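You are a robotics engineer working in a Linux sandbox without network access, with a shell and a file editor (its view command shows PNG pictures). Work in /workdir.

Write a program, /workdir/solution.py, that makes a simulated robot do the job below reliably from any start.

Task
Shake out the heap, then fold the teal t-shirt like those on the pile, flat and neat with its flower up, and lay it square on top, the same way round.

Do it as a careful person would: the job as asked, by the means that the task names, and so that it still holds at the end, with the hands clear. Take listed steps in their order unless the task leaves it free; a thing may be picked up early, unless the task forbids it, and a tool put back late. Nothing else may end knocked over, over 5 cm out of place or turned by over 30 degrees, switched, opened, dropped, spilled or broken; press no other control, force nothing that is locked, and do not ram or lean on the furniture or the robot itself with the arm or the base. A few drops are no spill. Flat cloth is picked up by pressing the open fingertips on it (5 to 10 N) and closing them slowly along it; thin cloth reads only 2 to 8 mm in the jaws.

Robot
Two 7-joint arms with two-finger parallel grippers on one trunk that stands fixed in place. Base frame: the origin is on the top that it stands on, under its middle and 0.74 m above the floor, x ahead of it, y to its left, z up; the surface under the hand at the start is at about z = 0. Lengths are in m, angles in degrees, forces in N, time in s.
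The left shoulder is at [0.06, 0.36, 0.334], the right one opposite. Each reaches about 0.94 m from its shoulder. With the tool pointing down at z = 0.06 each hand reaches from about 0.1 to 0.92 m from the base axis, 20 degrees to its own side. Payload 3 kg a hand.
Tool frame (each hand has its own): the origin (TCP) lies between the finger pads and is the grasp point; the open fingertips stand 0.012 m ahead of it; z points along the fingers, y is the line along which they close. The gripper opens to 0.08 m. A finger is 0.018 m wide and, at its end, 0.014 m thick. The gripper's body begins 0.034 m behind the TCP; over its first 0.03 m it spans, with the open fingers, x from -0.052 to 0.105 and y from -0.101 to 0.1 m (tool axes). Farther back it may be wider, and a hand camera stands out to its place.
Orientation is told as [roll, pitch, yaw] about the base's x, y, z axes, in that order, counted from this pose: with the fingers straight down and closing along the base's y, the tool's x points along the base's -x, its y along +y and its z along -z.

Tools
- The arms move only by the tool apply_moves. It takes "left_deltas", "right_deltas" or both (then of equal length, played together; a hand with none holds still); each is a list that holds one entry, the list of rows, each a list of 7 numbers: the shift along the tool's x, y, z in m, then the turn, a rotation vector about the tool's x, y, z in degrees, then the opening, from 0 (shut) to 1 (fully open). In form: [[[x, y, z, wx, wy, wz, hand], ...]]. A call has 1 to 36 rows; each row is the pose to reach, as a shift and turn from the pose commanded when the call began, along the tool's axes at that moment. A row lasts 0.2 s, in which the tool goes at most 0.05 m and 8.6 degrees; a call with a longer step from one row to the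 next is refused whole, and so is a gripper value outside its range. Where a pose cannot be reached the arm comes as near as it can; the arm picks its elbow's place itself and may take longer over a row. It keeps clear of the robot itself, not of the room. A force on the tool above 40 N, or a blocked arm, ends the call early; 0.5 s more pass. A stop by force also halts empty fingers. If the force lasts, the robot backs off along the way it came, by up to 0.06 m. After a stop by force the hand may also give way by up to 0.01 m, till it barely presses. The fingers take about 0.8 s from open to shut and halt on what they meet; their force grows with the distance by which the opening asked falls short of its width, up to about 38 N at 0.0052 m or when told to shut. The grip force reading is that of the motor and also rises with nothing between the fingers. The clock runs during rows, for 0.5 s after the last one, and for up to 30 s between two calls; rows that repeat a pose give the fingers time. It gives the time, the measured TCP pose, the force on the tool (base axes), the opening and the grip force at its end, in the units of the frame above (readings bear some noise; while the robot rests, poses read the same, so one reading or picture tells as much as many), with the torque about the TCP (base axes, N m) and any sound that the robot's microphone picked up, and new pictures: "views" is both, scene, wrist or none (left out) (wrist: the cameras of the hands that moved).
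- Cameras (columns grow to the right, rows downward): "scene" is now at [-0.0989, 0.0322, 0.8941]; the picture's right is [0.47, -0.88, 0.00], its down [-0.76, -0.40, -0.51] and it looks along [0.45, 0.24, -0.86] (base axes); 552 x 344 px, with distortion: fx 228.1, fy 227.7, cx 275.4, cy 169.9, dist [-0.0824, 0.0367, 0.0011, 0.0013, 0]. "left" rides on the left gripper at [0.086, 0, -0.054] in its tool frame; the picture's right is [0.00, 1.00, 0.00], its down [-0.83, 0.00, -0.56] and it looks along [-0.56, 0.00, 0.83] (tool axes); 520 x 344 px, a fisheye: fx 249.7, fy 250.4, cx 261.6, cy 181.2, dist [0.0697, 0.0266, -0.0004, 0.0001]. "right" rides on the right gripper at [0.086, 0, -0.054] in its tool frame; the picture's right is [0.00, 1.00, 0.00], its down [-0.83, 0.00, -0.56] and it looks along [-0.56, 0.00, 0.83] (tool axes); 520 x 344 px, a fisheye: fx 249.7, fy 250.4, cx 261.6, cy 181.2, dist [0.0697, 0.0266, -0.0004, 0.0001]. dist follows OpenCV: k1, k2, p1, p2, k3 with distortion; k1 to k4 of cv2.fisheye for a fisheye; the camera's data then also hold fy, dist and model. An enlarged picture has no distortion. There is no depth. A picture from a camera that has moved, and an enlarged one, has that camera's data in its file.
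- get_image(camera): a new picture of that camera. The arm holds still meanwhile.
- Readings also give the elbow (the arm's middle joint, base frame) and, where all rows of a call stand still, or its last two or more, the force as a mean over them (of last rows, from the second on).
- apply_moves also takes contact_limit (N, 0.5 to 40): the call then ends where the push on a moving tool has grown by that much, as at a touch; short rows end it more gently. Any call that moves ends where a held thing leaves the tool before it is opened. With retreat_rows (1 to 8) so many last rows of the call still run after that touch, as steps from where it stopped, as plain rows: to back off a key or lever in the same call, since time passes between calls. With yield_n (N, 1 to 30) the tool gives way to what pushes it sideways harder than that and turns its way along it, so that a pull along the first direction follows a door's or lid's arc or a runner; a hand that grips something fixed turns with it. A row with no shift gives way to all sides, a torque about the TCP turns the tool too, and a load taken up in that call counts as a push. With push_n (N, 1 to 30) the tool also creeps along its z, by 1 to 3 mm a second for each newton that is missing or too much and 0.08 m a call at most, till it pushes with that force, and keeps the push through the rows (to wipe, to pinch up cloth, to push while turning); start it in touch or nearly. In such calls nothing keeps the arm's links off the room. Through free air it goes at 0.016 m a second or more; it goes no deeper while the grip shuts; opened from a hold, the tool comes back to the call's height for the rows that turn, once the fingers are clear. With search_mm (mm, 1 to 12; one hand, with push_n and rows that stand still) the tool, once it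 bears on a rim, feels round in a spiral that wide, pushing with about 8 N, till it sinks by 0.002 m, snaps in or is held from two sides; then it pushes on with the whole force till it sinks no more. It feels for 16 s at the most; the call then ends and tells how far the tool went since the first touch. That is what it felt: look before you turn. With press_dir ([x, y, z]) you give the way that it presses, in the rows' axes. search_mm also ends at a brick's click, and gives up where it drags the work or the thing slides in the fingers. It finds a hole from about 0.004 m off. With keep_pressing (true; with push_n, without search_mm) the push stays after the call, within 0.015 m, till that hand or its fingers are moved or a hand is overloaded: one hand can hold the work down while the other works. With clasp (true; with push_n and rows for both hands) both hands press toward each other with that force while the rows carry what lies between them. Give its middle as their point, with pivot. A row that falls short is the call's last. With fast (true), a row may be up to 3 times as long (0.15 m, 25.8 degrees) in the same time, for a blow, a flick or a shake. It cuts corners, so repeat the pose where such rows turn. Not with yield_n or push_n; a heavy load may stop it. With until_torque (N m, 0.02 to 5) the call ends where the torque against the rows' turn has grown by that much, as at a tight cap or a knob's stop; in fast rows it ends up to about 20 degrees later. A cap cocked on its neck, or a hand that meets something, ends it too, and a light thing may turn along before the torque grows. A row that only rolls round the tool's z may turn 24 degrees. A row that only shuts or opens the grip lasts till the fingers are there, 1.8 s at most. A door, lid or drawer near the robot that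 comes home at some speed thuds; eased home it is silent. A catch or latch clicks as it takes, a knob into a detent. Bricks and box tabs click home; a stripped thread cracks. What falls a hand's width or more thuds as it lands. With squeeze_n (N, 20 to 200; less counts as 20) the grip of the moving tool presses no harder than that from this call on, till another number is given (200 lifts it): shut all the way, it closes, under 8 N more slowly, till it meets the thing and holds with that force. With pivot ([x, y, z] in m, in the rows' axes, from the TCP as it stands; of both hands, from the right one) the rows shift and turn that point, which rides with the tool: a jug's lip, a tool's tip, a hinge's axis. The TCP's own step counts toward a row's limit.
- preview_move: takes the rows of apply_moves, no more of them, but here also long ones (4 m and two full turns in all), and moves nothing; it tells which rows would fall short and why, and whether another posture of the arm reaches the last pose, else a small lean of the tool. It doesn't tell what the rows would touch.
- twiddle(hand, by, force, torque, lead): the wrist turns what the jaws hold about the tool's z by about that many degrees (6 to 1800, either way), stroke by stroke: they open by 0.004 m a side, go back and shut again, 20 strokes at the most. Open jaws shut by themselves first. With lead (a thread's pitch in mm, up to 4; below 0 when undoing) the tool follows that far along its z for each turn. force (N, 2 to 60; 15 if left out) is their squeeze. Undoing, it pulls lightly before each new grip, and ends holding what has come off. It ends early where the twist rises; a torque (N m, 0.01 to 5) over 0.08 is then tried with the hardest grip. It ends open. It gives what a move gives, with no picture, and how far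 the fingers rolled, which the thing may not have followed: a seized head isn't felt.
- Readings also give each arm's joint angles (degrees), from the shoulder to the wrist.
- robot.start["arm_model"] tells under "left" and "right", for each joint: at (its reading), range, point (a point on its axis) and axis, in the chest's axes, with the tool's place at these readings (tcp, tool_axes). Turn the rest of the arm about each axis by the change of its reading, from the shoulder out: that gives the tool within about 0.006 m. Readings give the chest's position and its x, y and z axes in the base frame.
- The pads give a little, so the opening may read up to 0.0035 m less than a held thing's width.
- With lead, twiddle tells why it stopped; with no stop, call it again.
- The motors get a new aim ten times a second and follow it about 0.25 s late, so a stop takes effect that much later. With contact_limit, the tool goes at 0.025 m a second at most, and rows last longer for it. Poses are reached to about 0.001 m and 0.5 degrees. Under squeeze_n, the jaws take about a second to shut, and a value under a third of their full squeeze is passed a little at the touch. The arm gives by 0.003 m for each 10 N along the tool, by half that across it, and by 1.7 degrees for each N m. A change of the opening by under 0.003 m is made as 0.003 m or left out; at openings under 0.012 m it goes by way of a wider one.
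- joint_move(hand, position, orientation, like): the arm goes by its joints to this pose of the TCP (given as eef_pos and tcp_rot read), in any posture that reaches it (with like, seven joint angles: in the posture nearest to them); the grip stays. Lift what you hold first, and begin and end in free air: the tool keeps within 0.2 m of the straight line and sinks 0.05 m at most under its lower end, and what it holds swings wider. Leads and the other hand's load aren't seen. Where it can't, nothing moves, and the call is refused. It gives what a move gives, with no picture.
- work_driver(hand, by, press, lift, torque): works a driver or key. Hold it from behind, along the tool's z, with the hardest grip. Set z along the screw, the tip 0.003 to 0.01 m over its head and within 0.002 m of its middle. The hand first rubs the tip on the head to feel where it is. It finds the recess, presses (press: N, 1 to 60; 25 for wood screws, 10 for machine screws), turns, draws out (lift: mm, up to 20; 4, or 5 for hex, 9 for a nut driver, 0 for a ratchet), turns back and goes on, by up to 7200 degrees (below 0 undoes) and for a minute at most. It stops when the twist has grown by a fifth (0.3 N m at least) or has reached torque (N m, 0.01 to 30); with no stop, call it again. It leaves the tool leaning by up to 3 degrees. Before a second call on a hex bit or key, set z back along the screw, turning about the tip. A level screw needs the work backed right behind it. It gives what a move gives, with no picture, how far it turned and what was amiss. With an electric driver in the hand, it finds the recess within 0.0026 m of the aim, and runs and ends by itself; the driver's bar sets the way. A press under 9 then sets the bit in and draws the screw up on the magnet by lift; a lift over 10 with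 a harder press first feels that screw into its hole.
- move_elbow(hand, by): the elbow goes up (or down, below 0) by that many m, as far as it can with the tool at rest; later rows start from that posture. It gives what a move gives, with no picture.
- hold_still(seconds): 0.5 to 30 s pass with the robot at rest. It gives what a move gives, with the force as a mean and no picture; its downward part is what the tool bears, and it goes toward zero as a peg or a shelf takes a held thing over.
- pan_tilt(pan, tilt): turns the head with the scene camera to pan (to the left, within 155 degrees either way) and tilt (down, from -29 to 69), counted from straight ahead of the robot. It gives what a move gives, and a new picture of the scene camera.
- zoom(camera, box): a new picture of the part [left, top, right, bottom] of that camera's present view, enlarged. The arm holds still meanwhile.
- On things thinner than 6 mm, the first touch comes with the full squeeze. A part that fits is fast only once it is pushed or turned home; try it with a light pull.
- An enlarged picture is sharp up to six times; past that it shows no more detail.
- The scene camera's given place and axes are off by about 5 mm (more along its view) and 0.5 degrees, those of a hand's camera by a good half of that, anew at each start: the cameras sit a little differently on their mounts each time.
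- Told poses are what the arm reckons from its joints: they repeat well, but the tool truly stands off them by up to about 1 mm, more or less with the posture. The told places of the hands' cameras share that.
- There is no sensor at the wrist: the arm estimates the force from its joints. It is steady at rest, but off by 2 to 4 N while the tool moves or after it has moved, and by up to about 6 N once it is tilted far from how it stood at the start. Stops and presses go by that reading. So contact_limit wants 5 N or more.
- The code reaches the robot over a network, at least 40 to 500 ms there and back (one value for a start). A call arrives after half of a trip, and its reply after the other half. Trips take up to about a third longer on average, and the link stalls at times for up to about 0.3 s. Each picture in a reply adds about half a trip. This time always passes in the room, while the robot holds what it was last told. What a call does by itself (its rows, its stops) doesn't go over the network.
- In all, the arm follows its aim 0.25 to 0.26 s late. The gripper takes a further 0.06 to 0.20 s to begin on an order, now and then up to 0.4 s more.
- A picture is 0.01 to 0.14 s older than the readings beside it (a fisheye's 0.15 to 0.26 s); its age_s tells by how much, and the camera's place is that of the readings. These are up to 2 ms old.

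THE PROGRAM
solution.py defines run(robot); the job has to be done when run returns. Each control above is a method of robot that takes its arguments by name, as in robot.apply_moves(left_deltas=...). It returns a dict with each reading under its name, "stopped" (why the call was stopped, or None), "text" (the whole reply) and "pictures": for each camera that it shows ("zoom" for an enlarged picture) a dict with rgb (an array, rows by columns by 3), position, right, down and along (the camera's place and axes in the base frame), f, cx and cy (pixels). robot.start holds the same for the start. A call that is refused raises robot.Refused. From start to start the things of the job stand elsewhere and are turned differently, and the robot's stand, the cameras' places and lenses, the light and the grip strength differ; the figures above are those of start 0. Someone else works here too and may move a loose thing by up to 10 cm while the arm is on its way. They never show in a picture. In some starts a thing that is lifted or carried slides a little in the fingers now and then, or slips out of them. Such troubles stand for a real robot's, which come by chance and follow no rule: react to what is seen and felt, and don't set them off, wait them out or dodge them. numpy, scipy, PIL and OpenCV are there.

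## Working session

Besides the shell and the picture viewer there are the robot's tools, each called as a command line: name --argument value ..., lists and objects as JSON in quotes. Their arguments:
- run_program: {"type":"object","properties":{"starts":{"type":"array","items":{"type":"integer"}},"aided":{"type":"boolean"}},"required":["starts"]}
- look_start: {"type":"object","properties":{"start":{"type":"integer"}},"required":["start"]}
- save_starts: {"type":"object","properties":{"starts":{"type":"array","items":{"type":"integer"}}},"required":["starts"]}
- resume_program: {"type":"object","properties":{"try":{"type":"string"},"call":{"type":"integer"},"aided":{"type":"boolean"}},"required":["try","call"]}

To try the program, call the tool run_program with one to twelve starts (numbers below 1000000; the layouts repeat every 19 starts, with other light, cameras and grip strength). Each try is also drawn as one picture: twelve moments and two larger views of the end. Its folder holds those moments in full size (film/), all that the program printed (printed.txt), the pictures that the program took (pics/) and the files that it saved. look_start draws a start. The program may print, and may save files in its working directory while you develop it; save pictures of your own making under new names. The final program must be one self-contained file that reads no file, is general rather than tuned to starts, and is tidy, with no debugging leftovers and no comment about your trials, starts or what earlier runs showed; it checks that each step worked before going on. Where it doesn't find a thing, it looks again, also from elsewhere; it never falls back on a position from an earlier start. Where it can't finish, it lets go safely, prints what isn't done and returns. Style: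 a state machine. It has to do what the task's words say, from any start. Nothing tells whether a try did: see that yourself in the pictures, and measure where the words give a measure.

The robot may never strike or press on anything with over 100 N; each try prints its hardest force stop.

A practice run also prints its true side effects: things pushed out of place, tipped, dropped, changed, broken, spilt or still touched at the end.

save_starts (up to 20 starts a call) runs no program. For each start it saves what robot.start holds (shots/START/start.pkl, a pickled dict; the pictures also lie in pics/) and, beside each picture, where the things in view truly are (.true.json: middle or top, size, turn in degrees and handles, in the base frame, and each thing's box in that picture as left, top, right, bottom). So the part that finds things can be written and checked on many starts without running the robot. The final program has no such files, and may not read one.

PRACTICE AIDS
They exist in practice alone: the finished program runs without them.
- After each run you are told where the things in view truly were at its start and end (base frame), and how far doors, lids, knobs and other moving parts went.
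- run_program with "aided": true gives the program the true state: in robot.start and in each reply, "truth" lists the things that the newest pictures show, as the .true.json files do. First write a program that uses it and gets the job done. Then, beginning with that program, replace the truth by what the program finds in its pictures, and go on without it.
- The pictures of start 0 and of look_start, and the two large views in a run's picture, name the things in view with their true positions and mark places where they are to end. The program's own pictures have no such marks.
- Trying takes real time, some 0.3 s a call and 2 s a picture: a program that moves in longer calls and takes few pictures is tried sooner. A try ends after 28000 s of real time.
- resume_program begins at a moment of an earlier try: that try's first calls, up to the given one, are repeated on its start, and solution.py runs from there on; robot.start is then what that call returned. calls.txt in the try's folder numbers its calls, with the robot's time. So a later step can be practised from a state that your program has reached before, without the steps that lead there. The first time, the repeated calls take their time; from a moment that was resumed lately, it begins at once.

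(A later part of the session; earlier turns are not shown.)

```bash
cd /workdir; sed -n 1,440p src/p3.py
```

```text
# ---------------------------------------------------------------- ways for the cloth

def laying_curve(first, last, depth):
    """Places for a held edge that set the hanging cloth's low end down at first and draw it out toward last."""
    shares = ((0.0, 1.08), (0.02, 1.0), (0.125, 0.84), (0.45, 0.51), (0.775, 0.19), (1.0, 0.0))
    stretch = max(1.0, depth / np.linalg.norm(last - first))
    return [at(first + min(1.0, stretch * along) * (last - first), 0.025 + high * (depth - 0.025)) for along, high in shares]


def flap_arc(start, end, height):
    """Places for a held edge that turn a flap over from start to end, where it arrives at a height."""
    top = 0.35 * np.linalg.norm(end - start)
    return [at(start + (0.5 - 0.5 * math.cos(math.pi * s)) * (end - start),
               0.014 * (1 - s) + height * s + top * abs(math.sin(math.pi * s)) ** 0.8) for s in (0.15, 0.3, 0.5, 0.7, 0.85, 1.0)]


def drawbar(packet, held):
    """A packet follows its held point like a trailer: the step to that point from the one that does not slide sideways."""
    lever = held - packet.point(0.45 * packet.length)
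    return lever * (1 + (packet.length ** 2 + packet.width ** 2) / (12 * lever @ lever))


def trailing(bar, places):
    """A packet's spin at each of the places after the first that its held point passes, and the hardest steering."""
    way, spins, steering = angle_of(bar), [], 0.0
    for step in np.diff(places, axis=0):
        off = wrap(angle_of(step) - way)
        way += off - math.degrees(2 * math.atan(math.tan(math.radians(off) / 2) * math.exp(-math.hypot(*step) / math.hypot(*bar))))
        spins.append(way - angle_of(bar))
        steering = max(steering, abs(off))
    return spins, steering


def towing_track(packet, held, goal, posts, far):
    """The (place, spin) for the held point of a packet that draw it to the goal, and its room to posts (x, y, radius).

    The packet is to end up straight also if it follows more promptly, as it does with its front lifted.
    """
    to, wanted = goal.point(*packet.local(held)), wrap(angle_of(goal.along) - angle_of(packet.along))
    bar, distance = drawbar(packet, held), np.linalg.norm(to - held)
    s, tracks = 1 - np.linspace(1, 0, 13)[:, None] ** 1.2, []
    for first, last, lead, trail in itertools.product(range(-50, 51, 10), range(-30, 31, 5), (0.2, 0.45), (0.25, 0.45, 0.65)):
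        knots = [held, held + lead * distance * turned(unit(bar), first), to - trail * distance * turned(unit(bar), wanted + last), to]
        places = np.hstack([(1 - s) ** 3, 3 * s * (1 - s) ** 2, 3 * s * s * (1 - s), s ** 3]) @ knots
        (spins, steering), (prompt, _) = trailing(bar, places), trailing(0.6 * bar, places)
        error = max(abs(spins[-1] - wanted), abs(prompt[-1] - wanted))
        tracks.append((5 * error + 0.2 * steering + max(0.0, steering - 45), list(zip(places[1:], spins))))
    best = math.inf, None, 0.0
    for cost, track in sorted(tracks, key=lambda t: t[0]):
        if cost > best[0]:
            break
        frames = [packet.moved(held, *point) for point in track]
        room = min(min((f.outside(posts) - posts[:, 2]).min(), far - f.corners()[:, 0].max()) for f in frames)
        best = min(best, (cost + 1000 * max(0.0, 0.02 - room), track, room), key=lambda t: t[0])
    return best[1:]


# ---------------------------------------------------------------- the job

BODY_LENGTH = 0.44
SLEEVE_SPAN = 0.41
PACKET_HEIGHT = 0.021
ROUNDING = 0.014
EASY = 10.0
LEANS = [np.zeros(2)] + [size * heading(way) for size in (12, 24) for way in range(0, 360, 45)]
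ALL_YAWS = range(-150, 181, 30)


class Missed(Trouble):
    """A pinch came up empty; the shirt lies as it did."""


class Job:
    """The state machine: each state does one step, checks it and returns the next state."""

    def __init__(self, robot):
        self.rig = Rig(robot)
        self.room = self.rig.room
        self.middle = self.reach = self.laid_to = self.allowance = 0.0
        self.holder = None
        self.passes = self.spreads = self.nudges = self.stackings = 0
        self.shirt = self.patch = self.chest = None
        self.packet = self.flower = self.ears = self.goal = None
        self.sides_left = []

    def run(self):
        state, troubles, misses = self.survey, 0, 0
        while state:
            try:
                state, misses = state(), 0
            except (Trouble, ValueError, IndexError, cv2.error) as trouble:
                print(f"{state.__name__}: {trouble}")
                troubles += 1
                if troubles > 20 or self.stackings > 3:
                    return self.give_up()
                misses += 1
                if not isinstance(trouble, Missed) or misses > 2:
                    state = self.recover
        print("The shirt lies folded on the pile.")

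    # ------------------------------------------------------------ ways and looks

    def home(self, hand):
        return np.array([0.42, 0.34 + 0.3 * self.middle if hand == "left" else self.middle - 0.36, 0.36]), down()

    @staticmethod
    def backed_off(place, axes):
        return place - 0.07 * axes[:, 2], axes

    def lean(self, hand, place):
        """How the wrist has to lean at a place: out near the shoulder, and back near the far edge."""
        out = place[:2] - self.rig.arms[hand].shoulder
        lean = unit(out) * np.interp(np.linalg.norm(out), [0.15, 0.2, 0.27, 0.34, 0.72, 0.86], [42, 33, 18, 0, 0, -22])
        return lean - np.interp(self.room.far - place[0], [0.05, 0.21], [32, 0]) * AHEAD[:2]

    def best(self, offers, purpose):
        ways = self.rig.choose(offers)
        if ways is None and self.rig.raise_elbows(offers):
            ways = self.rig.choose(offers)
        if ways is None:
            raise Trouble(f"there is no room to {purpose}")
        return ways

    def ways_home(self, hand):
        """Offers of ways to the home pose: first clear of the spot, then straight or as the joints would go."""
        arm, (place, axes), home = self.rig.arms[hand], self.rig.pose[hand], self.home(hand)
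        rise = 0.05 * UP * (place[2] < 0.13)
        out = at(unit(place[:2] - arm.shoulder), 0.0)
        shares = np.array([0.25, 0.5, 0.75])
        offers = []
        for shift, righted in itertools.product((
                0 * UP, 0.1 * UP, -0.1 * AHEAD, 0.12 * UP - 0.08 * AHEAD, 0.08 * (UP + out), 0.25 * UP, 0.12 * SIDE[hand] * ACROSS,
                0.12 * (SIDE[hand] * ACROSS - AHEAD), 0.15 * (UP + out)), (0.0, 0.7)[:1 + (-0.97 < axes[2, 2] < -0.6)]):
            clear = place + rise + shift, blend(axes, down(yaw_of(axes)), righted)
            joints = arm.solve(self.rig.joints(hand)[None], clear[0][None], clear[1][None], 20)[0][0]
            swing = arm.tool_at(np.outer(1 - shares, joints) + np.outer(shares, arm.upright(*home)))
            straight = [(clear[0] + s * (home[0] - clear[0]), blend(clear[1], home[1], s)) for s in shares]
            mixed = [(p, r) for (p, _), (_, r) in zip(straight, swing)]
            offers += [(cost + 100 * np.linalg.norm(shift), [clear, *way, (*home, 1.0)])
                       for cost, way in ((0, straight), (3, mixed), (6, swing))]
        return offers

    def park(self, hands=HANDS):
        """Brings the hands home: together along easy ways if there are such, else one by one and by their joints."""
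        rig = self.rig
        away = [h for h in hands if np.linalg.norm(rig.place(h) - self.home(h)[0]) > 0.01]
        together = away and rig.choose({h: self.ways_home(h) for h in away}, EASY)
        if together:
            rig.move(together, speed=0.4)
        for hand in sorted(away, key=lambda h: not rig.clear_swing(h, rig.arms[h].upright(*self.home(h)))):
            for points in (1, 2, 3, 5):
                if rig.swing(hand, *self.home(hand)):
                    break
                offers = [(cost, way[:points]) for cost, way in self.ways_home(hand)]
                rig.move(self.best({hand: offers}, "bring a hand home"), speed=0.4)
        if shut := [h for h in away if rig.grip[h] < 1.0]:
            rig.set_jaws(shut, JAW)

    def overhead(self, spot, height, yaws=(90, -90), aside=0.0):
        """A hand camera's picture of a spot from above, and one from so far aside; that hand then goes home."""
        rig = self.rig
        for hand in sorted(HANDS, key=lambda h: abs(np.linalg.norm(spot[:2] - rig.arms[h].shoulder) - 0.45) + 0.04 * SIDE[h]):
            offers = []
            for yaw, tilt, step in itertools.product(yaws, (22, 10, 34, 46, -2), {aside, -aside}):
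                axes = down(yaw, tilt)
                sight = axes @ turn(ACROSS, -22)[:, 2]
                place = spot + sight * height / sight[2] - axes @ HAND_CAMERA
                stands = [(place, axes, 1.0), (place + step * axes[:, 1],)][:1 + bool(aside)]
                offers.append((abs(tilt - 22) + 0.02 * abs(yaw + 45 * SIDE[hand]), stands + [self.home(hand)]))
            if way := rig.choose({hand: offers}):
                views = []
                for stand in way[hand][:-1]:
                    rig.move({hand: [stand]}, speed=0.4, rest=1)
                    views.append(rig.picture(hand))
                self.park([hand])
                return views
        raise Trouble("there is no room to look from above")

    def look_at_shirt(self, spot, height=0.52, yaws=(90, -90), z=0.006):
        """The shirt as it lies on the free top, about a spot."""
        for rise in (0.0, 0.05, 0.1):
            found = patches(self.overhead(at(spot, 0.0), height + rise, yaws)[0], z, self.room.bounds(), self.room.pile)
            if found and found[0].whole:
                return found[0]
            if found:
                box = found[0].box_along(AHEAD[:2])
                spot, yaws = box.middle(), (0, 20, -20) if box.width > box.length + 0.1 else yaws
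        raise Trouble("the shirt is not to be seen")

    def seen(self, spot):
        """The newest picture's patch of the shirt if nothing has been done to it since, or else a new one."""
        patch, self.patch = self.patch or self.look_at_shirt(spot), None
        return patch

    # ------------------------------------------------------------ pinching and laying

    def pinch_offer(self, cost, spot, axes, onward, floor=0.0):
        """An offer of a way down to a pinch, on by some places or poses, and back off."""
        low = at(spot, floor + tip_height(axes)), axes
        way = [self.backed_off(*low), low] + [point if isinstance(point, tuple) else (point, axes) for point in onward]
        return cost, way + [self.backed_off(*way[-1])]

    @staticmethod
    def attitudes(yaws, tilts=(0, 10, -10, 20, -20, 30, 40)):
        """(cost, axes) for each (cost, yaw), tilted as need be."""
        return [(cost + 0.5 * abs(tilt), down(yaw, tilt)) for (cost, yaw), tilt in itertools.product(yaws, tilts)]

    @staticmethod
    def yaws_across(direction, skews=(0, 12, -12, 24, -24)):
        """(cost, yaw) for jaws that close along a direction, either way round."""
        return [(abs(skew), wrap(angle_of(direction) + flip + skew)) for flip in (90, -90) for skew in skews]

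    def scoops(self, out, roll):
        """(cost, axes) for jaws that close over an edge that faces the way out, with the outer finger lower."""
        return [(cost, turn(at(left_of(out), 0.0), roll) @ axes)
                for cost, axes in self.attitudes(self.yaws_across(out, [0]), (0, 15, -15, 30, 45))]

    def pinch(self, ways, opening, inward=None, thickness=0.008):
        """Presses the open fingertips on the cloth at each way's second point and closes them slowly along it.

        At an edge the hand follows the closing jaws by the step inward, so that the outer finger scoops the edge up.
        """
        rig, share = self.rig, opening / JAW
        starts = {h: (p + thickness * r[:, 2] / r[2, 2], r) for h, (_, (p, r), *_) in ways.items()}
        rig.move({h: [(*way[0], share)] for h, way in ways.items()}, speed=0.4)
        bias = max(-rig.axes(h)[:, 2] @ rig.now[h + "_contact_force"] for h in ways)
        rig.move({h: [start] for h, start in starts.items()}, speed=0.2)
        paths = {}
        for hand, (place, axes) in starts.items():
            shift = 0.001 * axes[:, 0]
            if inward is not None:
                shift = np.linalg.norm(inward) * at(unit(axes[:2, 1] * (axes[:2, 1] @ inward)), 0.0)
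            closing = [(place + shift * min(1, k / 4) + 0.0003 * (k % 2) * axes[:, 0], axes, max(0.0, share * (1 - k / 4)))
                       for k in range(1, 7)]
            paths[hand] = [(place, axes, share)] * (6 + round(500 * (thickness - 0.005))) + closing
        try:
            rig.play(paths, push_n=float(7 + np.clip(bias, 0, 3)))
            if not all(rig.holds(h) for h in ways):
                raise Trouble("the jaws are empty")
        except Trouble as trouble:
            self.let_go(list(ways))
            raise Missed(f"a pinch failed: {trouble}") from trouble

    def let_go(self, hands, opening=0.028, sweeps=None):
        """Opens the jaws, brushes the freed edge on with the hands that have a step in sweeps, and draws them back."""
        rig = self.rig
        rig.set_jaws(hands, opening)
        offers = {h: [] for h in hands}
        for hand, share, retreat in itertools.product(hands, (1.0, 0.6, 0.0), (0.0, 0.03, 0.06)):
            end = rig.place(hand) + share * at((sweeps or {}).get(hand, (0.0, 0.0)), 0.0)
            offers[hand].append((60 * (1 - share) + 150 * retreat, [(end,), self.backed_off(end - retreat * AHEAD, rig.axes(hand))]))
        if ways := rig.choose(offers):
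            rig.move(ways, speed=0.2)
        self.park(hands)

    def laying(self, apart, depth, first, last, lift=(), spin=0.0):
        """The hands' ways to hang the cloth over first and to lay it out to last.

        They go there by the places in lift and turn by spin; apart is the step from the right hand to the left.
        """
        self.rig.raise_elbows(HANDS, 25)
        for stretch in (1.0, 0.8, 0.6):
            offers = {h: [] for h in HANDS}
            for hand, twist, extra in itertools.product(HANDS, (0, 25, -25, 50, -50, 80, -80), LEANS):
                aside, held = SIDE[hand] * apart / 2, self.rig.axes(hand)
                way = [(p, leaning(yaw_of(held) + spin + twist, self.lean(hand, p) + extra))
                       for p in laying_curve(last + stretch * (first - last) + aside, last + aside, depth)]
                place, axes = way.pop()
                way.append((at(place, max(place[2], tip_height(axes, 0.04) + 0.008)), axes))
                way[:0] = [(p[hand], blend(held, way[0][1], k / len(lift))) for k, p in enumerate(lift)]
                cost = 0.3 * abs(twist) + 0.5 * np.linalg.norm(extra) + max(0.0, -extra @ unit(aside))
                offers[hand].append((cost, way + [(at(place, tip_height(axes) + 0.003),), self.backed_off(*way[-1])]))
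            if ways := self.rig.choose(offers):
                return {h: w[:len(lift) + 1] for h, w in ways.items()}, {h: w[len(lift) + 1:-2] for h, w in ways.items()}
        raise Trouble("there is no room to lay the shirt out")

    def lay(self, ways):
        rig = self.rig
        rig.move(ways, speed=0.2, ease=3)
        self.laid_to = rig.place("left")[0]
        self.let_go(HANDS, 0.04)

    def shake(self, hands):
        rig = self.rig
        rises = (-0.08, -0.08, 0.0, 0.0, -0.08, -0.08, 0.0, 0.0)
        rig.play({h: [(rig.place(h) + rise * UP, rig.axes(h), 0.0) for rise in rises] for h in hands}, fast=True)

    def on_axis(self, x, span=0.0):
        """The spot x ahead in the middle of the free top, with room beside the pile for hands that are a span apart."""
        return np.array([x, min(self.middle, self.room.pile.corners()[:, 1].min() - 0.05 - span / 2)])

    @staticmethod
    def pair(centre, apart, z):
        return {h: at(centre + SIDE[h] * apart / 2, z) for h in HANDS}

    # ------------------------------------------------------------ states: finding things

    def survey(self):
        """Measures the top's edges and finds the pile."""
        rig, room = self.rig, self.room
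        self.park()
        views = []
        for pan, tilt in ((45, 58), (0, 62), (25, 45), (-35, 62), (70, 62)):
            views.append(rig.head_view(pan, tilt))
            far, left = table_edges(views)
            if left and len(views) > 1:
                break
        else:
            raise Trouble("the edges of the top are not to be seen")
        room.far, room.left = far, left
        seen = [p for pic in views for p in patches(pic, 0.04, room.bounds())]
        seen.sort(key=lambda p: (as_folded(p) is None, -p.centre[1]))
        spots = [p.centre for p in seen if as_folded(p)][:1]
        if not spots and left > 0.65:
            spots.append(np.array([0.2, 0.55]))
        for spot in spots + [p.centre for p in seen] + [np.array([0.45, y]) for y in np.arange(-0.4, left - 0.15, 0.3)]:
            if self.measure_pile(spot):
                return self.grab
        raise Trouble("the pile is not to be seen")

    def correct_edges(self, pic):
        """Takes the top's edges from a hand camera's picture, as far as it shows them: it is truer than the head's."""
        room = self.room
        room.far, room.left = (new if new and abs(new - old) < 0.03 else old
                               for new, old in zip(table_edges([pic]), (room.far, room.left)))

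    def measure_pile(self, spot):
        """Finds the pile near a spot and, at first, how many shirts high it is."""
        room = self.room
        z = (room.pile_top or 2 * PACKET_HEIGHT) - ROUNDING
        for height in (0.34, 0.44):
            views = self.overhead(at(spot, z), height, ALL_YAWS, 0.0 if room.pile else 0.13)
            found = [p for p in patches(views[0], z, room.bounds())
                     if np.linalg.norm(p.centre - spot) < (0.13 if room.pile else 0.25) and as_folded(p)]
            if not found:
                continue
            if room.pile is None:
                self.correct_edges(views[0])
            top = room.pile_top or PACKET_HEIGHT * max(2, round(flower_height(found[0], views[1], room.bounds()) / PACKET_HEIGHT + 0.3))
            patch = Patch(views[0], found[0].outline, top - ROUNDING)
            if pile := as_folded(patch):
                room.pile, room.pile_top = pile, top
                self.chest = pile.length - pile.local(patch.flower())[0]
                self.middle = min(0.0, pile.corners()[:, 1].min() - 0.215)
                return True
        return False

    def find_shirt(self):
        """Where to take hold of the loose shirt, and the height of what it lies on."""
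        room = self.room
        for pan, tilt in ((0, 62), (45, 58), (-40, 62)):
            found = patches(self.rig.head_view(pan, tilt), 0.03, room.bounds(), room.pile)
            if found and found[0].area > 0.005:
                break
        for spot in [p.centre for p in found[:1]] + [room.pile.middle(), self.on_axis(0.4)]:
            found = patches(self.overhead(at(spot, 0.03), 0.42, ALL_YAWS)[0], 0.03, room.bounds(), room.pile)
            if found and found[0].area > 0.003 and room.pile.outside(found[0].thickest()) > 0.045:
                return found[0].thickest(), 0.0
        return room.pile.middle(), room.pile_top

    # ------------------------------------------------------------ states: shaking out

    def hang_place(self, z):
        return at(self.on_axis(min(0.45, self.room.far - 0.29)), z)

    def grab(self):
        """Takes the heap by its top, or else pinches the shirt wherever it lies."""
        rig = self.rig
        self.park()
        spot, floor = self.find_shirt()
        attitudes = self.attitudes([(0.1 * abs(yaw), yaw) for yaw in ALL_YAWS])
        for hand in sorted(HANDS, key=lambda h: abs(np.linalg.norm(spot - rig.arms[h].shoulder) - 0.52)):
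            offers = [(cost, [(at(spot, 0.2), axes), (at(spot, floor + 0.02 + tip_height(axes)),), (at(spot, 0.3),),
                              self.home(hand)]) for cost, axes in attitudes]
            ways = rig.choose({hand: offers})
            if ways:
                break
        else:
            raise Trouble("the shirt lies out of reach")
        above = ways[hand][0]
        rig.move({hand: [above]}, speed=0.4, rest=1)
        found = patches(rig.picture(hand), floor + 0.04, self.room.bounds(), None if floor else self.room.pile)
        if not any(p.covers(spot[None])[0] for p in found):
            raise Missed("the shirt is no longer under the hand")
        if self.holder is None:
            rig.move({hand: [(at(spot, floor + 0.055),)]})
            rig.set_jaws([hand], 0.0)
        if not rig.holds(hand):
            self.pinch({hand: self.pinch_offer(0, spot, above[1], [], floor)[1]}, 0.05, thickness=0.015)
        self.holder = hand
        return self.hang

    def hang(self):
        """Lifts what one hand holds over the free top and shakes it."""
        rig, hand = self.rig, self.holder
        (place, axes), top = rig.pose[hand], self.hang_place(0.66)
        offers = []
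        for yaw, out, lean in itertools.product(range(-90, 91, 30), (0.0, 0.06), (0, 25, 50)):
            up = at(place + out * AHEAD, max(place[2], 0.3))
            via = at((up + top) / 2 + (0.03 + out) * AHEAD, max(place[2], 0.5))
            last = leaning(yaw, lean * unit(rig.arms[hand].shoulder - top[:2]))
            offers.append((0.1 * abs(wrap(yaw - yaw_of(axes))) + 0.2 * abs(yaw + 45 * SIDE[hand]) + 100 * out + 0.3 * lean,
                           [(up,), (via, blend(axes, last, 0.5)), (top, last)]))
        rig.move(self.best({hand: offers}, "lift the shirt"), speed=0.35, ease=4)
        self.shake([hand])
        rig.head_view(angle_of(top + 0.1 * AHEAD), 50)
        self.passes = self.spreads = 0
        return self.take_lowest

    def take_lowest(self):
        """The free hand takes the lowest tip of the hanging shirt."""
        rig, hand = self.rig, OTHER[self.holder]
        grip, scene = rig.place(self.holder), rig.close_view()
        outline = hanging_outline(scene, grip)
        if outline is None or not rig.holds(self.holder):
            raise Trouble("nothing hangs from the hand")
        low = np.clip(on_plane(scene, outline, grip, AHEAD)[:, 2].min() + 0.04, grip[2] - 0.45, grip[2] - 0.2)
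        for rise in (0.0, 0.09, -0.06, 0.04):
            offers = []
            for azimuth, pitch in itertools.product((105, 90, 120, 75, 60), (15, 0, -12)):
                axes = level(-azimuth * SIDE[hand], pitch)
                stand = at(grip, low + rise + 0.003 * (15 - pitch)) - 0.19 * axes[:, 2] * [1, 1, 0]
                step = 0.05 * axes[:, 1] * np.sign(axes[0, 1])
                offers.append((0.2 * abs(azimuth - 100) + 0.6 * (15 - pitch),
                               [(stand + step, axes, 1.0), (stand - step,), (at(grip, low),)]))
            way = rig.choose({hand: offers})
            if way is None:
                continue
            views = []
            for point in way[hand][:2]:
                rig.move({hand: [point]}, speed=0.4, rest=1, views="wrist")
                views.append(rig.now["pictures"][hand])
            tip = lowest_tip(rig.close_view(), *views, grip)
            if tip is not None and self.take_tip(hand, tip):
                self.passes += 1
                self.reach = grip[2] - tip[2]
                if self.passes > 5:
                    raise Trouble("the shirt does not come to hang by its corners")
```

```bash
cd /workdir; sed -n 441,870p src/p3.py
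```

```text
                return self.spread_by_corners if self.passes > 1 and self.reach > 0.385 else self.pass_over
        raise Trouble("the lowest tip was not caught")

    def take_tip(self, hand, tip):
        rig = self.rig
        offers = []
        for azimuth, pitch in itertools.product((105, 90, 120, 75, 60), (15, 0, -12)):
            axes = level(-azimuth * SIDE[hand], pitch)
            change = Rotation.from_matrix(rig.axes(hand).T @ axes).magnitude()
            offers.append((30 * change, [(tip - 0.09 * axes[:, 2], axes), (tip + 0.003 * axes[:, 2],)]))
        way = rig.choose({hand: offers})
        if way is None:
            return False
        rig.move(way, ease=1)
        rig.set_jaws([hand], 0.0)
        if not rig.holds(hand):
            rig.move({hand: [(rig.place(hand) - 0.14 * rig.axes(hand)[:, 2], None, 1.0)]})
        return rig.holds(hand)

    def pass_over(self):
        """The lower hand rises with its tip, and the upper one lets go."""
        rig, old, new = self.rig, self.holder, OTHER[self.holder]

        def beside(hand, out, z):
            return self.hang_place(z) + out * SIDE[hand] * ACROSS

        offers = {old: [], new: []}
        for azimuth in (100, 85, 115, 70):
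            cost, lets, takes = 0.3 * abs(azimuth - 100), -azimuth * SIDE[old], -azimuth * SIDE[new]
            offers[old].append((cost, [(beside(old, 0.13, 0.58), level(lets, -50)), (beside(old, 0.12, 0.63), level(lets, -10))]))
            offers[new].append((cost, [(beside(new, 0.07, 0.53), level(takes, 0)), (beside(new, 0.0, 0.78), level(takes, -20))]))
        rig.move(self.best(offers, "change hands"), speed=0.35, ease=3)
        rig.set_jaws([old], JAW)
        self.holder = new
        rig.move({old: [(beside(old, 0.21, 0.58),), (beside(old, 0.2, 0.42),)]}, speed=0.35, rest=2)
        return self.take_lowest

    # ------------------------------------------------------------ states: spreading

    def spread_by_corners(self):
        """Draws the two held corners apart and lays the shirt out, so that its free sleeve trails."""
        rig, span = self.rig, self.reach + 0.05
        first = min(0.58, self.room.far - 0.15)
        halfway = self.pair(self.on_axis(first - 0.08, span), (span - 0.08) * ACROSS[:2], 0.45)
        rig.move(self.best({h: [(0.3 * abs(azimuth - 100), [(halfway[h], level(-azimuth * SIDE[h], -50))])
                                for azimuth in (100, 115, 130, 85, 70)] for h in HANDS}, "open the shirt"), speed=0.35)
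        hang, lay = self.laying(span * ACROSS[:2], 0.28, self.on_axis(first, span), self.on_axis(max(0.25, first - 0.29), span))
        rig.move(hang, speed=0.3, ease=3)
        self.lay(lay)
        return self.examine

    def examine(self):
        """Goes on by the hem of what was laid out if that lies open, or else by the sleeves."""
        self.patch = self.look_at_shirt(self.on_axis(self.laid_to + 0.14))
        self.correct_edges(self.patch.pic)
        self.shirt = open_hem(self.patch)
        self.spreads += 1
        if self.shirt is None and self.spreads > 3:
            raise Trouble("the hem does not come to lie open")
        return self.spread_by_hem if self.shirt else self.spread_by_sleeves

    def lay_anew(self, spots, span, depth, first, last, spin=0.0):
        """Pinches the shirt at two spots, hangs it by them, turns it by spin and lays it out from first to last."""
        lift = [{h: at(spots[h], 0.1) for h in HANDS}, self.pair(self.on_axis(min(0.43, self.room.far - 0.27)), (span - 0.04) * ACROSS[:2], 0.33)]
        if spin:
            lift += [self.pair(self.hang_place(0.0)[:2], span * heading(90 + spin * share), depth + 0.07) for share in (0.33, 0.67)]
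        attitudes = self.attitudes([(0.15 * abs(yaw + spin / 3), yaw) for yaw in range(-90, 91, 30)])
        self.pinch(self.best({h: [self.pinch_offer(cost, spots[h], axes, [p[h] for p in lift[:2]]) for cost, axes in attitudes]
                              for h in HANDS}, "pinch the sleeves"), 0.04)
        hang, lay = self.laying(span * heading(90 + spin), depth, first, last, lift, spin)
        self.rig.move(hang, speed=0.3, ease=4, rest=3)
        self.lay(lay)

    def spread_by_sleeves(self):
        """Pinches the trailing tip and the held corner that is farther from it, and lays the shirt out by them."""
        patch = self.seen(self.on_axis(self.laid_to + 0.14))
        tip = patch.edge[np.argmax(patch.edge[:, 0])]
        xs, ys = patch.edge.T
        ends = {h: patch.edge[np.argmax(SIDE[h] * ys - 0.5 * np.abs(xs - self.laid_to))] for h in HANDS}
        keeper = max(HANDS, key=lambda h: np.linalg.norm(ends[h] - tip))
        spots = {h: p + 0.025 * patch.inward(p) for h, p in ((keeper, ends[keeper]), (OTHER[keeper], tip))}
        span = min(SLEEVE_SPAN, np.linalg.norm(spots["left"] - spots["right"]) + 0.05)
        first = min(0.62, self.room.far - 0.1)
        self.lay_anew(spots, span, 0.35, self.on_axis(first, span), self.on_axis(max(0.22, first - 0.36), span))
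        return self.examine

    def spread_by_hem(self):
        """Hangs the shirt by its hem, shakes it and lays it down away from the robot, the same side up."""
        rig, patch = self.rig, self.seen(self.shirt.point(0.2))
        shirt = self.shirt = as_body(patch, self.shirt.along, 0.16) or open_hem(patch)
        self.spreads += 1
        if shirt is None or self.spreads > 9:
            raise Trouble("the shirt does not come to lie flat")
        ways = self.ways_by_hem(*(shirt.point(patch.end(shirt, edge + inward) + 0.018, edge + inward)
                                  for edge, inward in zip(patch.sides(shirt, 0.03), (0.028, -0.028))))
        if ways is None:
            self.patch = patch
            return self.spread_by_shoulders
        self.pinch(ways, 0.04)
        rig.move({h: way[2:-1] for h, way in ways.items()}, ease=3)
        self.shake(HANDS)
        last = self.on_axis(np.clip(self.room.far - 0.085, 0.57, 0.68))
        hang, lay = self.laying((rig.place("left") - rig.place("right"))[:2], BODY_LENGTH - 0.015, last - 0.42 * AHEAD[:2], last)
        rig.move(hang, ease=4, rest=2)
        self.lay(lay)
        self.shirt = Frame(last, -AHEAD[:2])
        return self.check_flat

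    def ways_by_hem(self, left, right):
        """The hands' ways to pinch the hem at two spots and to hang it across before the robot, or None."""
        shirt, spots, apart, top = self.shirt, {"left": left, "right": right}, left - right, self.hang_place(0.0)[:2]
        spin = wrap(90.0 - angle_of(apart))
        if abs(spin) > 120:
            return None
        lift = []
        for k, (centre, z) in enumerate(((shirt.point(0.07), 0.11), (shirt.point(0.16), 0.33), (top, 0.48), (top, 0.54))):
            step = turned(apart, spin * k / 3)
            lift.append(self.pair((min(centre[0], self.room.far - 0.16 - abs(step[0]) / 2), centre[1]), step, z))
        offers = {h: [] for h in HANDS}
        for hand, (cost, axes) in itertools.product(HANDS, self.attitudes(self.yaws_across(apart, (0, 15, -15, 35, -35, 60, -60)))):
            yaw = yaw_of(axes) + spin
            if abs(yaw) < 135:
                poses = [(places[hand], blend(axes, down(np.clip(yaw, -75, 75)), k / 3)) for k, places in enumerate(lift)]
                offers[hand].append(self.pinch_offer(cost + max(0.0, abs(yaw) - 75), spots[hand], axes, poses))
        return self.rig.choose(offers)

    def check_flat(self):
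        """Checks that the shirt lies face down at its full length, with the collar in the middle."""
        patch = self.patch = self.look_at_shirt(self.shirt.point(0.2))
        shirt = as_body(patch, self.shirt.along, 0.2)
        if patch.flower_area > 0.0015:
            return self.turn_over
        if shirt is None:
            return self.spread_by_shoulders
        us, vs = shirt.local(patch.edge)
        neck = vs[us > shirt.length - 0.025]
        neck = (neck.min() + neck.max()) / 2
        shoulders = np.ptp(patch.sides(shirt, shirt.length - 0.08))
        if patch.flower_area > 0.0003 or shirt.length < BODY_LENGTH - 0.025 or abs(neck) > 0.03 or shoulders < 0.28:
            return self.spread_by_shoulders
        shirt.along = unit(shirt.point(shirt.length, neck) - shirt.origin)
        self.shirt, self.sides_left, self.allowance = shirt, [1.0, -1.0], 0.0
        return self.fold_side

    def shoulders(self):
        """The spots where the hands take the open shirt by its shoulders, and their span."""
        patch = self.seen(self.shirt.point(0.2))
        us, vs = self.shirt.local(patch.edge)
        tips = [patch.edge[np.argmax(np.where(np.abs(vs) < 0.19, us + side * vs, -1))] for side in (1, -1)]
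        spots = {h: tip + 0.025 * patch.inward(tip) for h, tip in zip(HANDS, sorted(tips, key=lambda p: -p[1]))}
        return spots, np.linalg.norm(spots["left"] - spots["right"])

    def spread_by_shoulders(self):
        """Lets the hem hang free and lays the shirt out again."""
        first = min(0.63, self.room.far - 0.09)
        self.lay_anew(*self.shoulders(), 0.38, self.on_axis(first), self.on_axis(max(0.22, first - 0.4)))
        return self.examine

    def turn_over(self):
        """Lays the shirt on its face, across the top, where its hem can be taken from the other side."""
        first = self.on_axis(min(0.42, self.room.far - 0.31)) + 0.16 * ACROSS[:2]
        last = np.array([first[0], max(first[1] - 0.36, -0.33)])
        self.lay_anew(*self.shoulders(), 0.38, first, last, -90.0)
        self.shirt = Frame(first, -ACROSS[:2])
        self.patch = self.look_at_shirt(self.shirt.point(0.17), yaws=ALL_YAWS)
        return self.spread_by_hem

    # ------------------------------------------------------------ states: folding

    def crease(self, u):
        """How far from the middle a side fold is to run: it closes in toward the hem, which goes underneath."""
        return self.room.pile.width / 2 + np.interp(u, [0.0, self.shirt.length], [-0.004, self.allowance])

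    def excess(self, patch, side, stations):
        """How far the cloth reaches beyond a side's crease at some stations along the shirt."""
        return np.array([side * patch.sides(self.shirt, u)[side > 0] - self.crease(u) for u in stations])

    def side_offers(self, patch, side, hands, leans, inset):
        """Offers for one hand to turn over the sleeve and for the other the hem corner, each taken within by the inset."""
        shirt, offers = self.shirt, {h: [] for h in hands}
        inward = -side * left_of(shirt.along)
        corner = max(shirt.point(0.0, side * v)[0] for v in (0.04, 0.14))
        stations = ((shirt.length - 0.105, inset, 0.041, 0.037),
                    (max(0.03, corner - self.room.far + 0.09) + 0.5 * inset, 0.0, 0.013, 0.025))
        for hand, (u, within, short, height) in zip(hands, stations):
            edge = side * patch.sides(shirt, u)[side > 0] - within
            spot = shirt.point(u, side * (edge - 0.005))
            arc = flap_arc(spot + 0.012 * inward, shirt.point(u, side * (2 * self.crease(u) - edge + short)), height)
            for lean, (cost, axes) in itertools.product(leans, self.attitudes(self.yaws_across(inward), (0, 10, -10, 20, -20))):
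                last = leaning(0.0, lean * unit(self.rig.arms[hand].shoulder - arc[-1][:2])) @ TOOL_DOWN @ axes
                poses = [(p + 0.0003 * lean * k / 5 * UP, blend(axes, last, k / 5)) for k, p in enumerate(arc)]
                offers[hand].append(self.pinch_offer(cost + 0.5 * lean, spot, axes, poses))
        return offers

    def take_up_slack(self, hand, side):
        """Draws the held flap on if the hand's camera shows its crease well outside its line."""
        rig, inward = self.rig, at(-side * left_of(self.shirt.along), 0.0)
        stations = self.shirt.local(rig.place(hand))[0] + np.array([0.0, 0.01, 0.02])
        for patch in patches(rig.picture(hand), 0.008, self.room.bounds(), self.room.pile)[:1]:
            excess = np.median(self.excess(patch, side, stations))
            way = {hand: [(rig.place(hand) + min(0.05, 2 * (excess - 0.016)) * inward,)]}
            if excess > 0.028 and rig.safe(way):
                rig.move(way, speed=0.1)

    def fold_side(self):
        """Folds one side in, by its hem corner and its sleeve; the second side makes up for the first one's error."""
        shirt, side = self.shirt, self.sides_left[0]
        patch = self.seen(shirt.middle())
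        inward = -side * left_of(shirt.along)
        order = HANDS if inward[1] > 0 else HANDS[::-1]
        for inset, leans, hands in itertools.product((0.0, 0.025, 0.05), ((0,), (0, 15, 30)), (order, order[::-1])):
            if ways := self.rig.choose(self.side_offers(patch, side, hands, leans, inset)):
                break
        else:
            raise Trouble("there is no room to fold the side")
        self.pinch(ways, 0.035, 0.012 * inward)
        self.rig.move({h: way[2:-1] for h, way in ways.items()}, speed=0.15)
        self.take_up_slack(hands[0], side)
        self.let_go(HANDS, sweeps={hands[1]: 0.02 * inward})
        patch = self.patch = self.look_at_shirt(shirt.middle())
        stations = np.linspace(0.03, shirt.length - 0.05, 12)
        errors = self.excess(patch, side, stations)
        if np.abs(errors).max() > 0.035:
            raise Trouble("a side fold is not straight")
        self.sides_left.pop(0)
        if self.sides_left:
            self.allowance = np.clip(-0.7 * errors[7:].mean(), -0.012, 0.012)
            return self.fold_side
        widths = np.array([np.ptp(patch.sides(shirt, u)) for u in stations[6:]]) - self.room.pile.width
        if widths.min() < -0.034 or widths.max() > 0.024:
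            raise Trouble("the sides are not folded to the pile's width")
        return self.fold_half

    def fold_half(self):
        """Lifts the shirt by its shoulders, which draws the hem away from the wall, and lays them over the hem."""
        rig, shirt = self.rig, self.shirt
        patch = self.seen(shirt.middle())
        onward, top = -shirt.along, shirt.local(patch.edge)[0].max()
        right, left = patch.sides(shirt, top - 0.05)
        across = (left + right) / 2
        back = Frame(shirt.point(top, across), onward)
        edge = np.column_stack(back.local(patch.edge))
        spots = {h: edge[np.argmax(edge @ [-1, 1.5 * SIDE[h]])] + [0.012, -0.011 * SIDE[h]] for h in HANDS}
        hem = Frame(shirt.point(patch.end(shirt, across) + 0.125, np.mean(patch.sides(shirt, 0.17))), shirt.along)
        overhang = np.clip(2 * self.room.pile.length + 0.024 - top + patch.end(shirt, across), 0.02, 0.038)
        over = ((-0.15, 0.195), (-0.1, 0.155), (-0.05, 0.1), (-0.015, 0.052), (0.0, 0.036), (0.04, 0.036))
        offers = {h: [] for h in HANDS}
        for hand, skew, pitch in itertools.product(HANDS, (0, 15, 30, 45, 60), (-20, 0, 15, 30)):
            u, v = spots[hand]
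            places = [at(back.point(u + s, v), z) for s, z in ((0.02, 0.12), (0.035, 0.255))]
            places += [at(hem.point(u + 0.018 - overhang - s, -v), z) for s, z in over]
            for cost, axes in self.scoops(turned(shirt.along, -skew * SIDE[hand]), 5):
                poses = [(p, turn(ACROSS, -pitch * np.interp(k, [1, 5], [0, 1])) @ axes) for k, p in enumerate(places)]
                offers[hand].append(self.pinch_offer(2 * cost + 0.3 * abs(skew - 15) + 0.4 * pitch, back.point(u, v), axes, poses, 0.003))
        ways = self.best(offers, "fold the collar over")
        self.pinch(ways, 0.046, 0.014 * onward, 0.01)
        rig.move({h: way[2:4] for h, way in ways.items()}, speed=0.15, rest=2, views="wrist")
        ends = [p.end(hem, v) for h in HANDS for p in patches(rig.now["pictures"][h], 0.005, self.room.bounds(), self.room.pile)[:1]
                for v in (-0.02, 0.0, 0.02)]
        ends = [u for u in ends if abs(u) < 0.06]
        shift = at(np.median(ends or [0.0]) * hem.along, 0.0)
        rig.move({h: [(p + shift, r) for p, r in way[4:-2]] for h, way in ways.items()}, speed=0.15)
        self.let_go(HANDS, sweeps=dict.fromkeys(HANDS, 0.04 * onward))
        self.packet, self.goal = Frame(hem.point(0.2) + shift[:2], onward, 0.22), None
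        return self.check_packet

    def check_packet(self):
        """Checks that the packet has its flower up and is as square and as large as those on the pile."""
        pile, spot, self.packet = self.room.pile, self.packet.middle(), None
        patch = self.look_at_shirt(spot, 0.38, ALL_YAWS, PACKET_HEIGHT)
        packet, flowers = as_folded(patch), patch.flowers()
        if not (packet and flowers):
            raise Trouble("the packet is not square")
        if max(abs(packet.length - pile.length - 0.002), abs(packet.width - pile.width - 0.004)) > 0.018:
            raise Trouble("the packet is not of the pile's size")
        middle, spin, roundness = flowers[0]
        u, v = packet.local(middle)
        if roundness < 0.89 or abs(v) > 0.016 or abs(packet.length - u - self.chest + 0.008) > 0.022:
            raise Trouble("the top of the packet does not lie smooth and straight")
        sides = np.array([patch.sides(packet, u) for u in np.arange(0.02, packet.length - 0.035, 0.01)])
        if ((sides - np.median(sides, 0)) * [-1, 1]).max() > 0.012:
            raise Trouble("something sticks out of the packet")
        if not self.measure_pile(pile.middle()):
            raise Trouble("the pile is not to be seen")
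        pile, edge = self.room.pile, np.column_stack(packet.local(patch.edge))
        self.packet, self.nudges = packet, 0
        self.flower = (u, v), spin - angle_of(packet.along)
        self.ears = {side: edge[np.argmax(edge @ [-1, side])] for side in (1, -1)}
        self.goal = Frame(pile.point((pile.length - packet.length) / 2 + 0.005), pile.along, packet.length, packet.width)
        return self.tow

    # ------------------------------------------------------------ states: stacking

    def ear(self, packet, side):
        """The point that the jaws come to hold at the left (1) or right (-1) corner of the fold, and the way in there."""
        return packet.point(*self.ears[side] + [0.02, -0.011 * side]), turned(packet.along, -45 * side)

    def misfits(self, packet):
        """How far the corners of the packet are from their places, along and across the pile."""
        return np.abs(np.subtract(self.goal.local(packet.corners()), self.goal.local(self.goal.corners())))

    def drawing_way(self, ear, track):
        """A hand and its way to pinch the packet by an ear and to draw it along a track; None if there is no room.

        On the way the ear is held high, so that the packet comes onto the pile without pushing it along.
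        """
        room, top, (held, bite) = self.room, self.room.pile_top, self.ear(self.packet, ear)
        floor = top - 0.004 if room.pile.outside(held) < 0.005 else 0.0
        heights = [min(np.interp(np.linalg.norm(p - track[-1][0]), [0.0, 0.075], [top + 0.03, top + 0.105]),
                       np.interp(room.pile.outside(p), [0.0, 0.03, 0.12], [top + 0.105, top + 0.05, 0.03]),
                       floor + 0.028 + 0.6 * np.linalg.norm(p - held)) for p, _ in track]
        for hand in sorted(HANDS, key=lambda h: np.linalg.norm(track[-1][0] - self.rig.arms[h].shoulder)):
            offers = []
            for skew, share, twist in itertools.product((0, 20, -20, 40, -40), (0.0, 0.5, 1.0), (0, 25, -25)):
                spot = self.packet.point(*self.ears[ear]) + 0.011 * bite + 0.006 * turned(bite, skew)
                for cost, axes in self.scoops(-turned(bite, skew), 8):
                    onward = [at(held, floor + 0.028)] + [
                        (at(place, z), leaning(0.0, share * self.lean(hand, place)) @ TOOL_DOWN @ turn(UP, spin + twist * k / len(track)) @ axes)
                        for k, ((place, spin), z) in enumerate(zip(track, heights))]
                    offers.append(self.pinch_offer(cost + 0.3 * abs(skew) + 0.8 * abs(twist) + 10 * share, spot, axes, onward, floor + 0.004))
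            for clearance in (0.022, 0.01, 0.0):
                room.pile_top = top + clearance
                ways = self.rig.choose({hand: offers})
                room.pile_top = top
                if ways:
                    return hand, ways[hand]
        return None

    def draw(self, ear, track):
        """Draws the packet along a track by an ear; tells whether there was room for that."""
        rig, packet, (held, bite) = self.rig, self.packet, self.ear(self.packet, ear)
        hand, way = self.drawing_way(ear, track) or (None, None)
        if hand is None:
            return False
        self.pinch({hand: way}, 0.045, 0.018 * bite, 0.016)
        try:
            rig.move({hand: way[2:-1]}, speed=0.15)
        finally:
            place, spin = min([(held, 0.0)] + track, key=lambda point: np.linalg.norm(point[0] - rig.place(hand)[:2]))
            self.packet = packet.moved(held, place, spin)
        self.let_go([hand], 0.04)
        return True

    def tow(self):
        """Draws the packet onto the pile by the corner of its fold that points there.

        Where the robot's feet are in the way, it stops short by as much as a pull on the other corner will make good.
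        """
        packet, goal = self.packet, self.goal
        side = int(np.sign(packet.local(goal.middle())[1]))
        posts = np.array([at(arm.shoulder, FOOT) for arm in self.rig.arms.values()] + [MAST[0, [0, 1, 3]]])
        pull = unit(drawbar(goal, self.ear(goal, -side)[0]))
        for short in (0.0, 0.04, 0.07, 0.1, 0.125):
            stage = goal.moved(goal.origin, goal.origin - short * pull, 0.0)
            track, room = towing_track(packet, self.ear(packet, side)[0], stage, posts, self.room.far)
            if room > -0.005 and self.draw(side, track):
                return self.check_stack
        raise Trouble("there is no room to bring the packet to the pile")

    def check_stack(self):
        """Finds the packet on the pile by its flower, and checks that it lies square with nothing sticking out."""
        packet, top, (place, petal) = self.packet, self.room.pile_top, self.flower
        self.packet, expected = None, packet.point(*place)
        pic = self.overhead(at(expected, top), 0.38, ALL_YAWS)[0]
        stack = min(patches(pic, top + 0.01, self.room.bounds()), key=lambda p: np.linalg.norm(p.centre - expected))
        flowers = [f for f in Patch(pic, stack.outline, top + PACKET_HEIGHT).flowers() if np.linalg.norm(f[0] - expected) < 0.06]
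        if not flowers:
            raise Trouble("the flower does not show")
        middle, spin, roundness = min(flowers, key=lambda f: np.linalg.norm(f[0] - expected))
        packet = packet.moved(expected, middle + 0.005 * packet.along, (spin - petal - angle_of(packet.along) + 36) % 72 - 36)
        if self.nudges < 3 and self.misfits(packet).max() > 0.019 and self.pulls(packet):
            self.packet = packet
            return self.nudge
        if self.misfits(packet).max() > 0.026 or self.goal.outside(stack.edge).max() > 0.03 or roundness < 0.83:
            self.stackings += 1
            raise Trouble("the packet does not lie smooth and square on the pile")
        return None

    def pulls(self, packet):
        """The (ear, track) of straight pulls that would bring the packet clearly nearer to its place, the best first."""
        found = []
        for ear in self.ears:
            held, options = self.ear(packet, ear)[0], []
            bar = drawbar(packet, held)
            for steering, length in itertools.product(range(-50, 51, 10), np.arange(0.01, 0.2, 0.005)):
                places = held + np.linspace(0, length, 5)[:, None] * turned(unit(bar), steering)
                track = list(zip(places[1:], trailing(bar, places)[0]))
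                options.append((np.linalg.norm(self.misfits(packet.moved(held, *track[-1]))), ear, track))
            found.append(min(options, key=lambda option: option[0]))
        return [pull[1:] for pull in sorted(found) if pull[0] < 0.75 * np.linalg.norm(self.misfits(packet))]

    def nudge(self):
        """Pulls the packet the rest of its way."""
        self.nudges += 1
        if not any(self.draw(*pull) for pull in self.pulls(self.packet)):
            self.nudges = 3
        return self.check_stack

    # ------------------------------------------------------------ states: trouble

    def recover(self):
        """Goes on with the packet if there is one, else from one hand's hold of the shirt or from wherever that lies."""
        rig = self.rig
        self.patch = None
        holding = [h for h in HANDS if rig.holds(h) and not self.packet][:1]
        free = [h for h in HANDS if h not in holding]
        rig.set_jaws(free, 0.03)
        self.park(free)
        if self.room.pile is None:
            return self.survey
        if holding:
            self.holder = holding[0]
            return self.hang
        if self.packet:
            return self.check_stack if self.goal and self.room.pile.outside(self.packet.corners()).min() < 0.02 else self.check_packet
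        self.measure_pile(self.room.pile.middle())
        return self.grab

    def give_up(self):
        try:
            self.rig.set_jaws(HANDS, JAW)
            self.park()
        except Trouble as trouble:
            print(f"The hands could not be drawn back: {trouble}")
        print("Not done: the shirt does not lie folded on the pile.")


def run(robot):
    Job(robot).run()
```

```bash
cd /workdir; ls runs | tail -14; cat dev/lg.sh; cat dev/trace.py; cat dev/stop3.py; cat dev/wm.py
```

```text
042_start81
042_start83
044_start84
044_start85
044_start86
044_start87
044_start88
044_start90
044_start91
044_start92
044_start93
044_start94
044_start96
044_start98
# usage: lg.sh run [from-state-regex] ; brief log without plain moves
grep -v TRUE runs/$1/log.txt | grep -v -E "^#[0-9]+ (apply|joint|move_)[^!]*$" | cut -c1-${2:-230}
_let = Job.let_go
def _let2(self, hands, *a, **k):
    log('   let_go', {h: (self.rig.place(h), yaw_of(self.rig.axes(h)), self.rig.axes(h)[:, 2]) for h in hands})
    return _let(self, hands, *a, **k)
Job.let_go = _let2
_pinch = Job.pinch
def _pinch2(self, ways, *a, **k):
    log('   pinch', {h: (w[1][0], yaw_of(w[1][1]), w[1][1][:, 2]) for h, w in ways.items()})
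    return _pinch(self, ways, *a, **k)
Job.pinch = _pinch2
_pulls = Job.pulls
def _pulls2(self, packet):
    r = _pulls(self, packet)
    log('   goal', self.goal, 'packet', packet, 'spin %.1f' % wrap(angle_of(packet.along) - angle_of(self.goal.along)), 'misfit', self.misfits(packet).max(), 'pulls', [(e, t[-1]) for e, t in r])
    return r
Job.pulls = _pulls2
_pic = Rig.picture
def _pic2(self, camera):
    r = self.call('get_image', camera=camera)
    t = [(t['centre'], t['yaw']) for t in r.get('truth') or [] if 'yaw' in t]
    if t: log('   PILE', t)
    return r['pictures'][camera]
Rig.picture = _pic2
_mis = Job.misfits
def _mis2(self, packet):
    import sys
    if sys._getframe(1).f_code.co_name == 'check_stack': log('   STACK', packet, 'goal', self.goal, 'misfit', _mis(self, packet).max())
    return _mis(self, packet)
Job.misfits = _mis2
_draw = Job.draw
def _draw2(self, ear, track):
    log('   draw', ear, [(p, round(s)) for p, s in track])
    return _draw(self, ear, track)
Job.draw = _draw2
_ex = Job.excess
def _ex2(self, patch, side, stations):
    r = _ex(self, patch, side, stations)
    log('   excess', side, 'allow', float(self.allowance), 'u0', float(stations[0]), (1000 * r).round().astype(int).tolist())
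    return r
Job.excess = _ex2
_fl = Patch.flowers
def _fl2(self):
    r = _fl(self)
    log('   flowers', [(m, round(s), round(o, 2)) for m, s, o in r])
    return r
Patch.flowers = _fl2
_rec = Job.recover
def _stop(self):
    self.recovers = getattr(self, 'recovers', 0) + 1
    if self.recovers > 2 or self.rig.now['t'] > 170:
        self.ending = True
    if self.recovers > 5:
        log('DEV STOP'); return None
    return _rec(self)
_stop.__name__ = 'recover'
Job.recover = _stop
_tl = Job.take_lowest
def _tl2(self):
    if getattr(self, 'ending', False):
        self.rig.picture('scene')
        log('DEV STOP'); return None
    return _tl(self)
_tl2.__name__ = 'take_lowest'
Job.take_lowest = _tl2
import sys,glob,cv2,numpy as np,os
rows=[]
for run in sys.argv[1:]:
    fs=sorted(glob.glob('runs/'+run+'/pics/*_left.png')); fs=[f for f in fs if os.path.exists(f.replace('_left','_right'))]
    import json
    fs=[f for f in fs if 0.22<json.load(open(f[:-4]+'.json'))['position'][2]<0.42 and not f.endswith('000_left.png')]
    f=fs[-1]; ims=[cv2.imread(g) for g in (f,f.replace('_left','_right'))]
    im=np.hstack(ims); cv2.putText(im,f[5:],(3,15),0,.5,(0,255,255),1); rows.append(im)
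if len(rows)%2: rows.append(rows[0]*0)
cv2.imwrite('pics/m.png',np.vstack([np.hstack(rows[i:i+2]) for i in range(0,len(rows),2)]))
```

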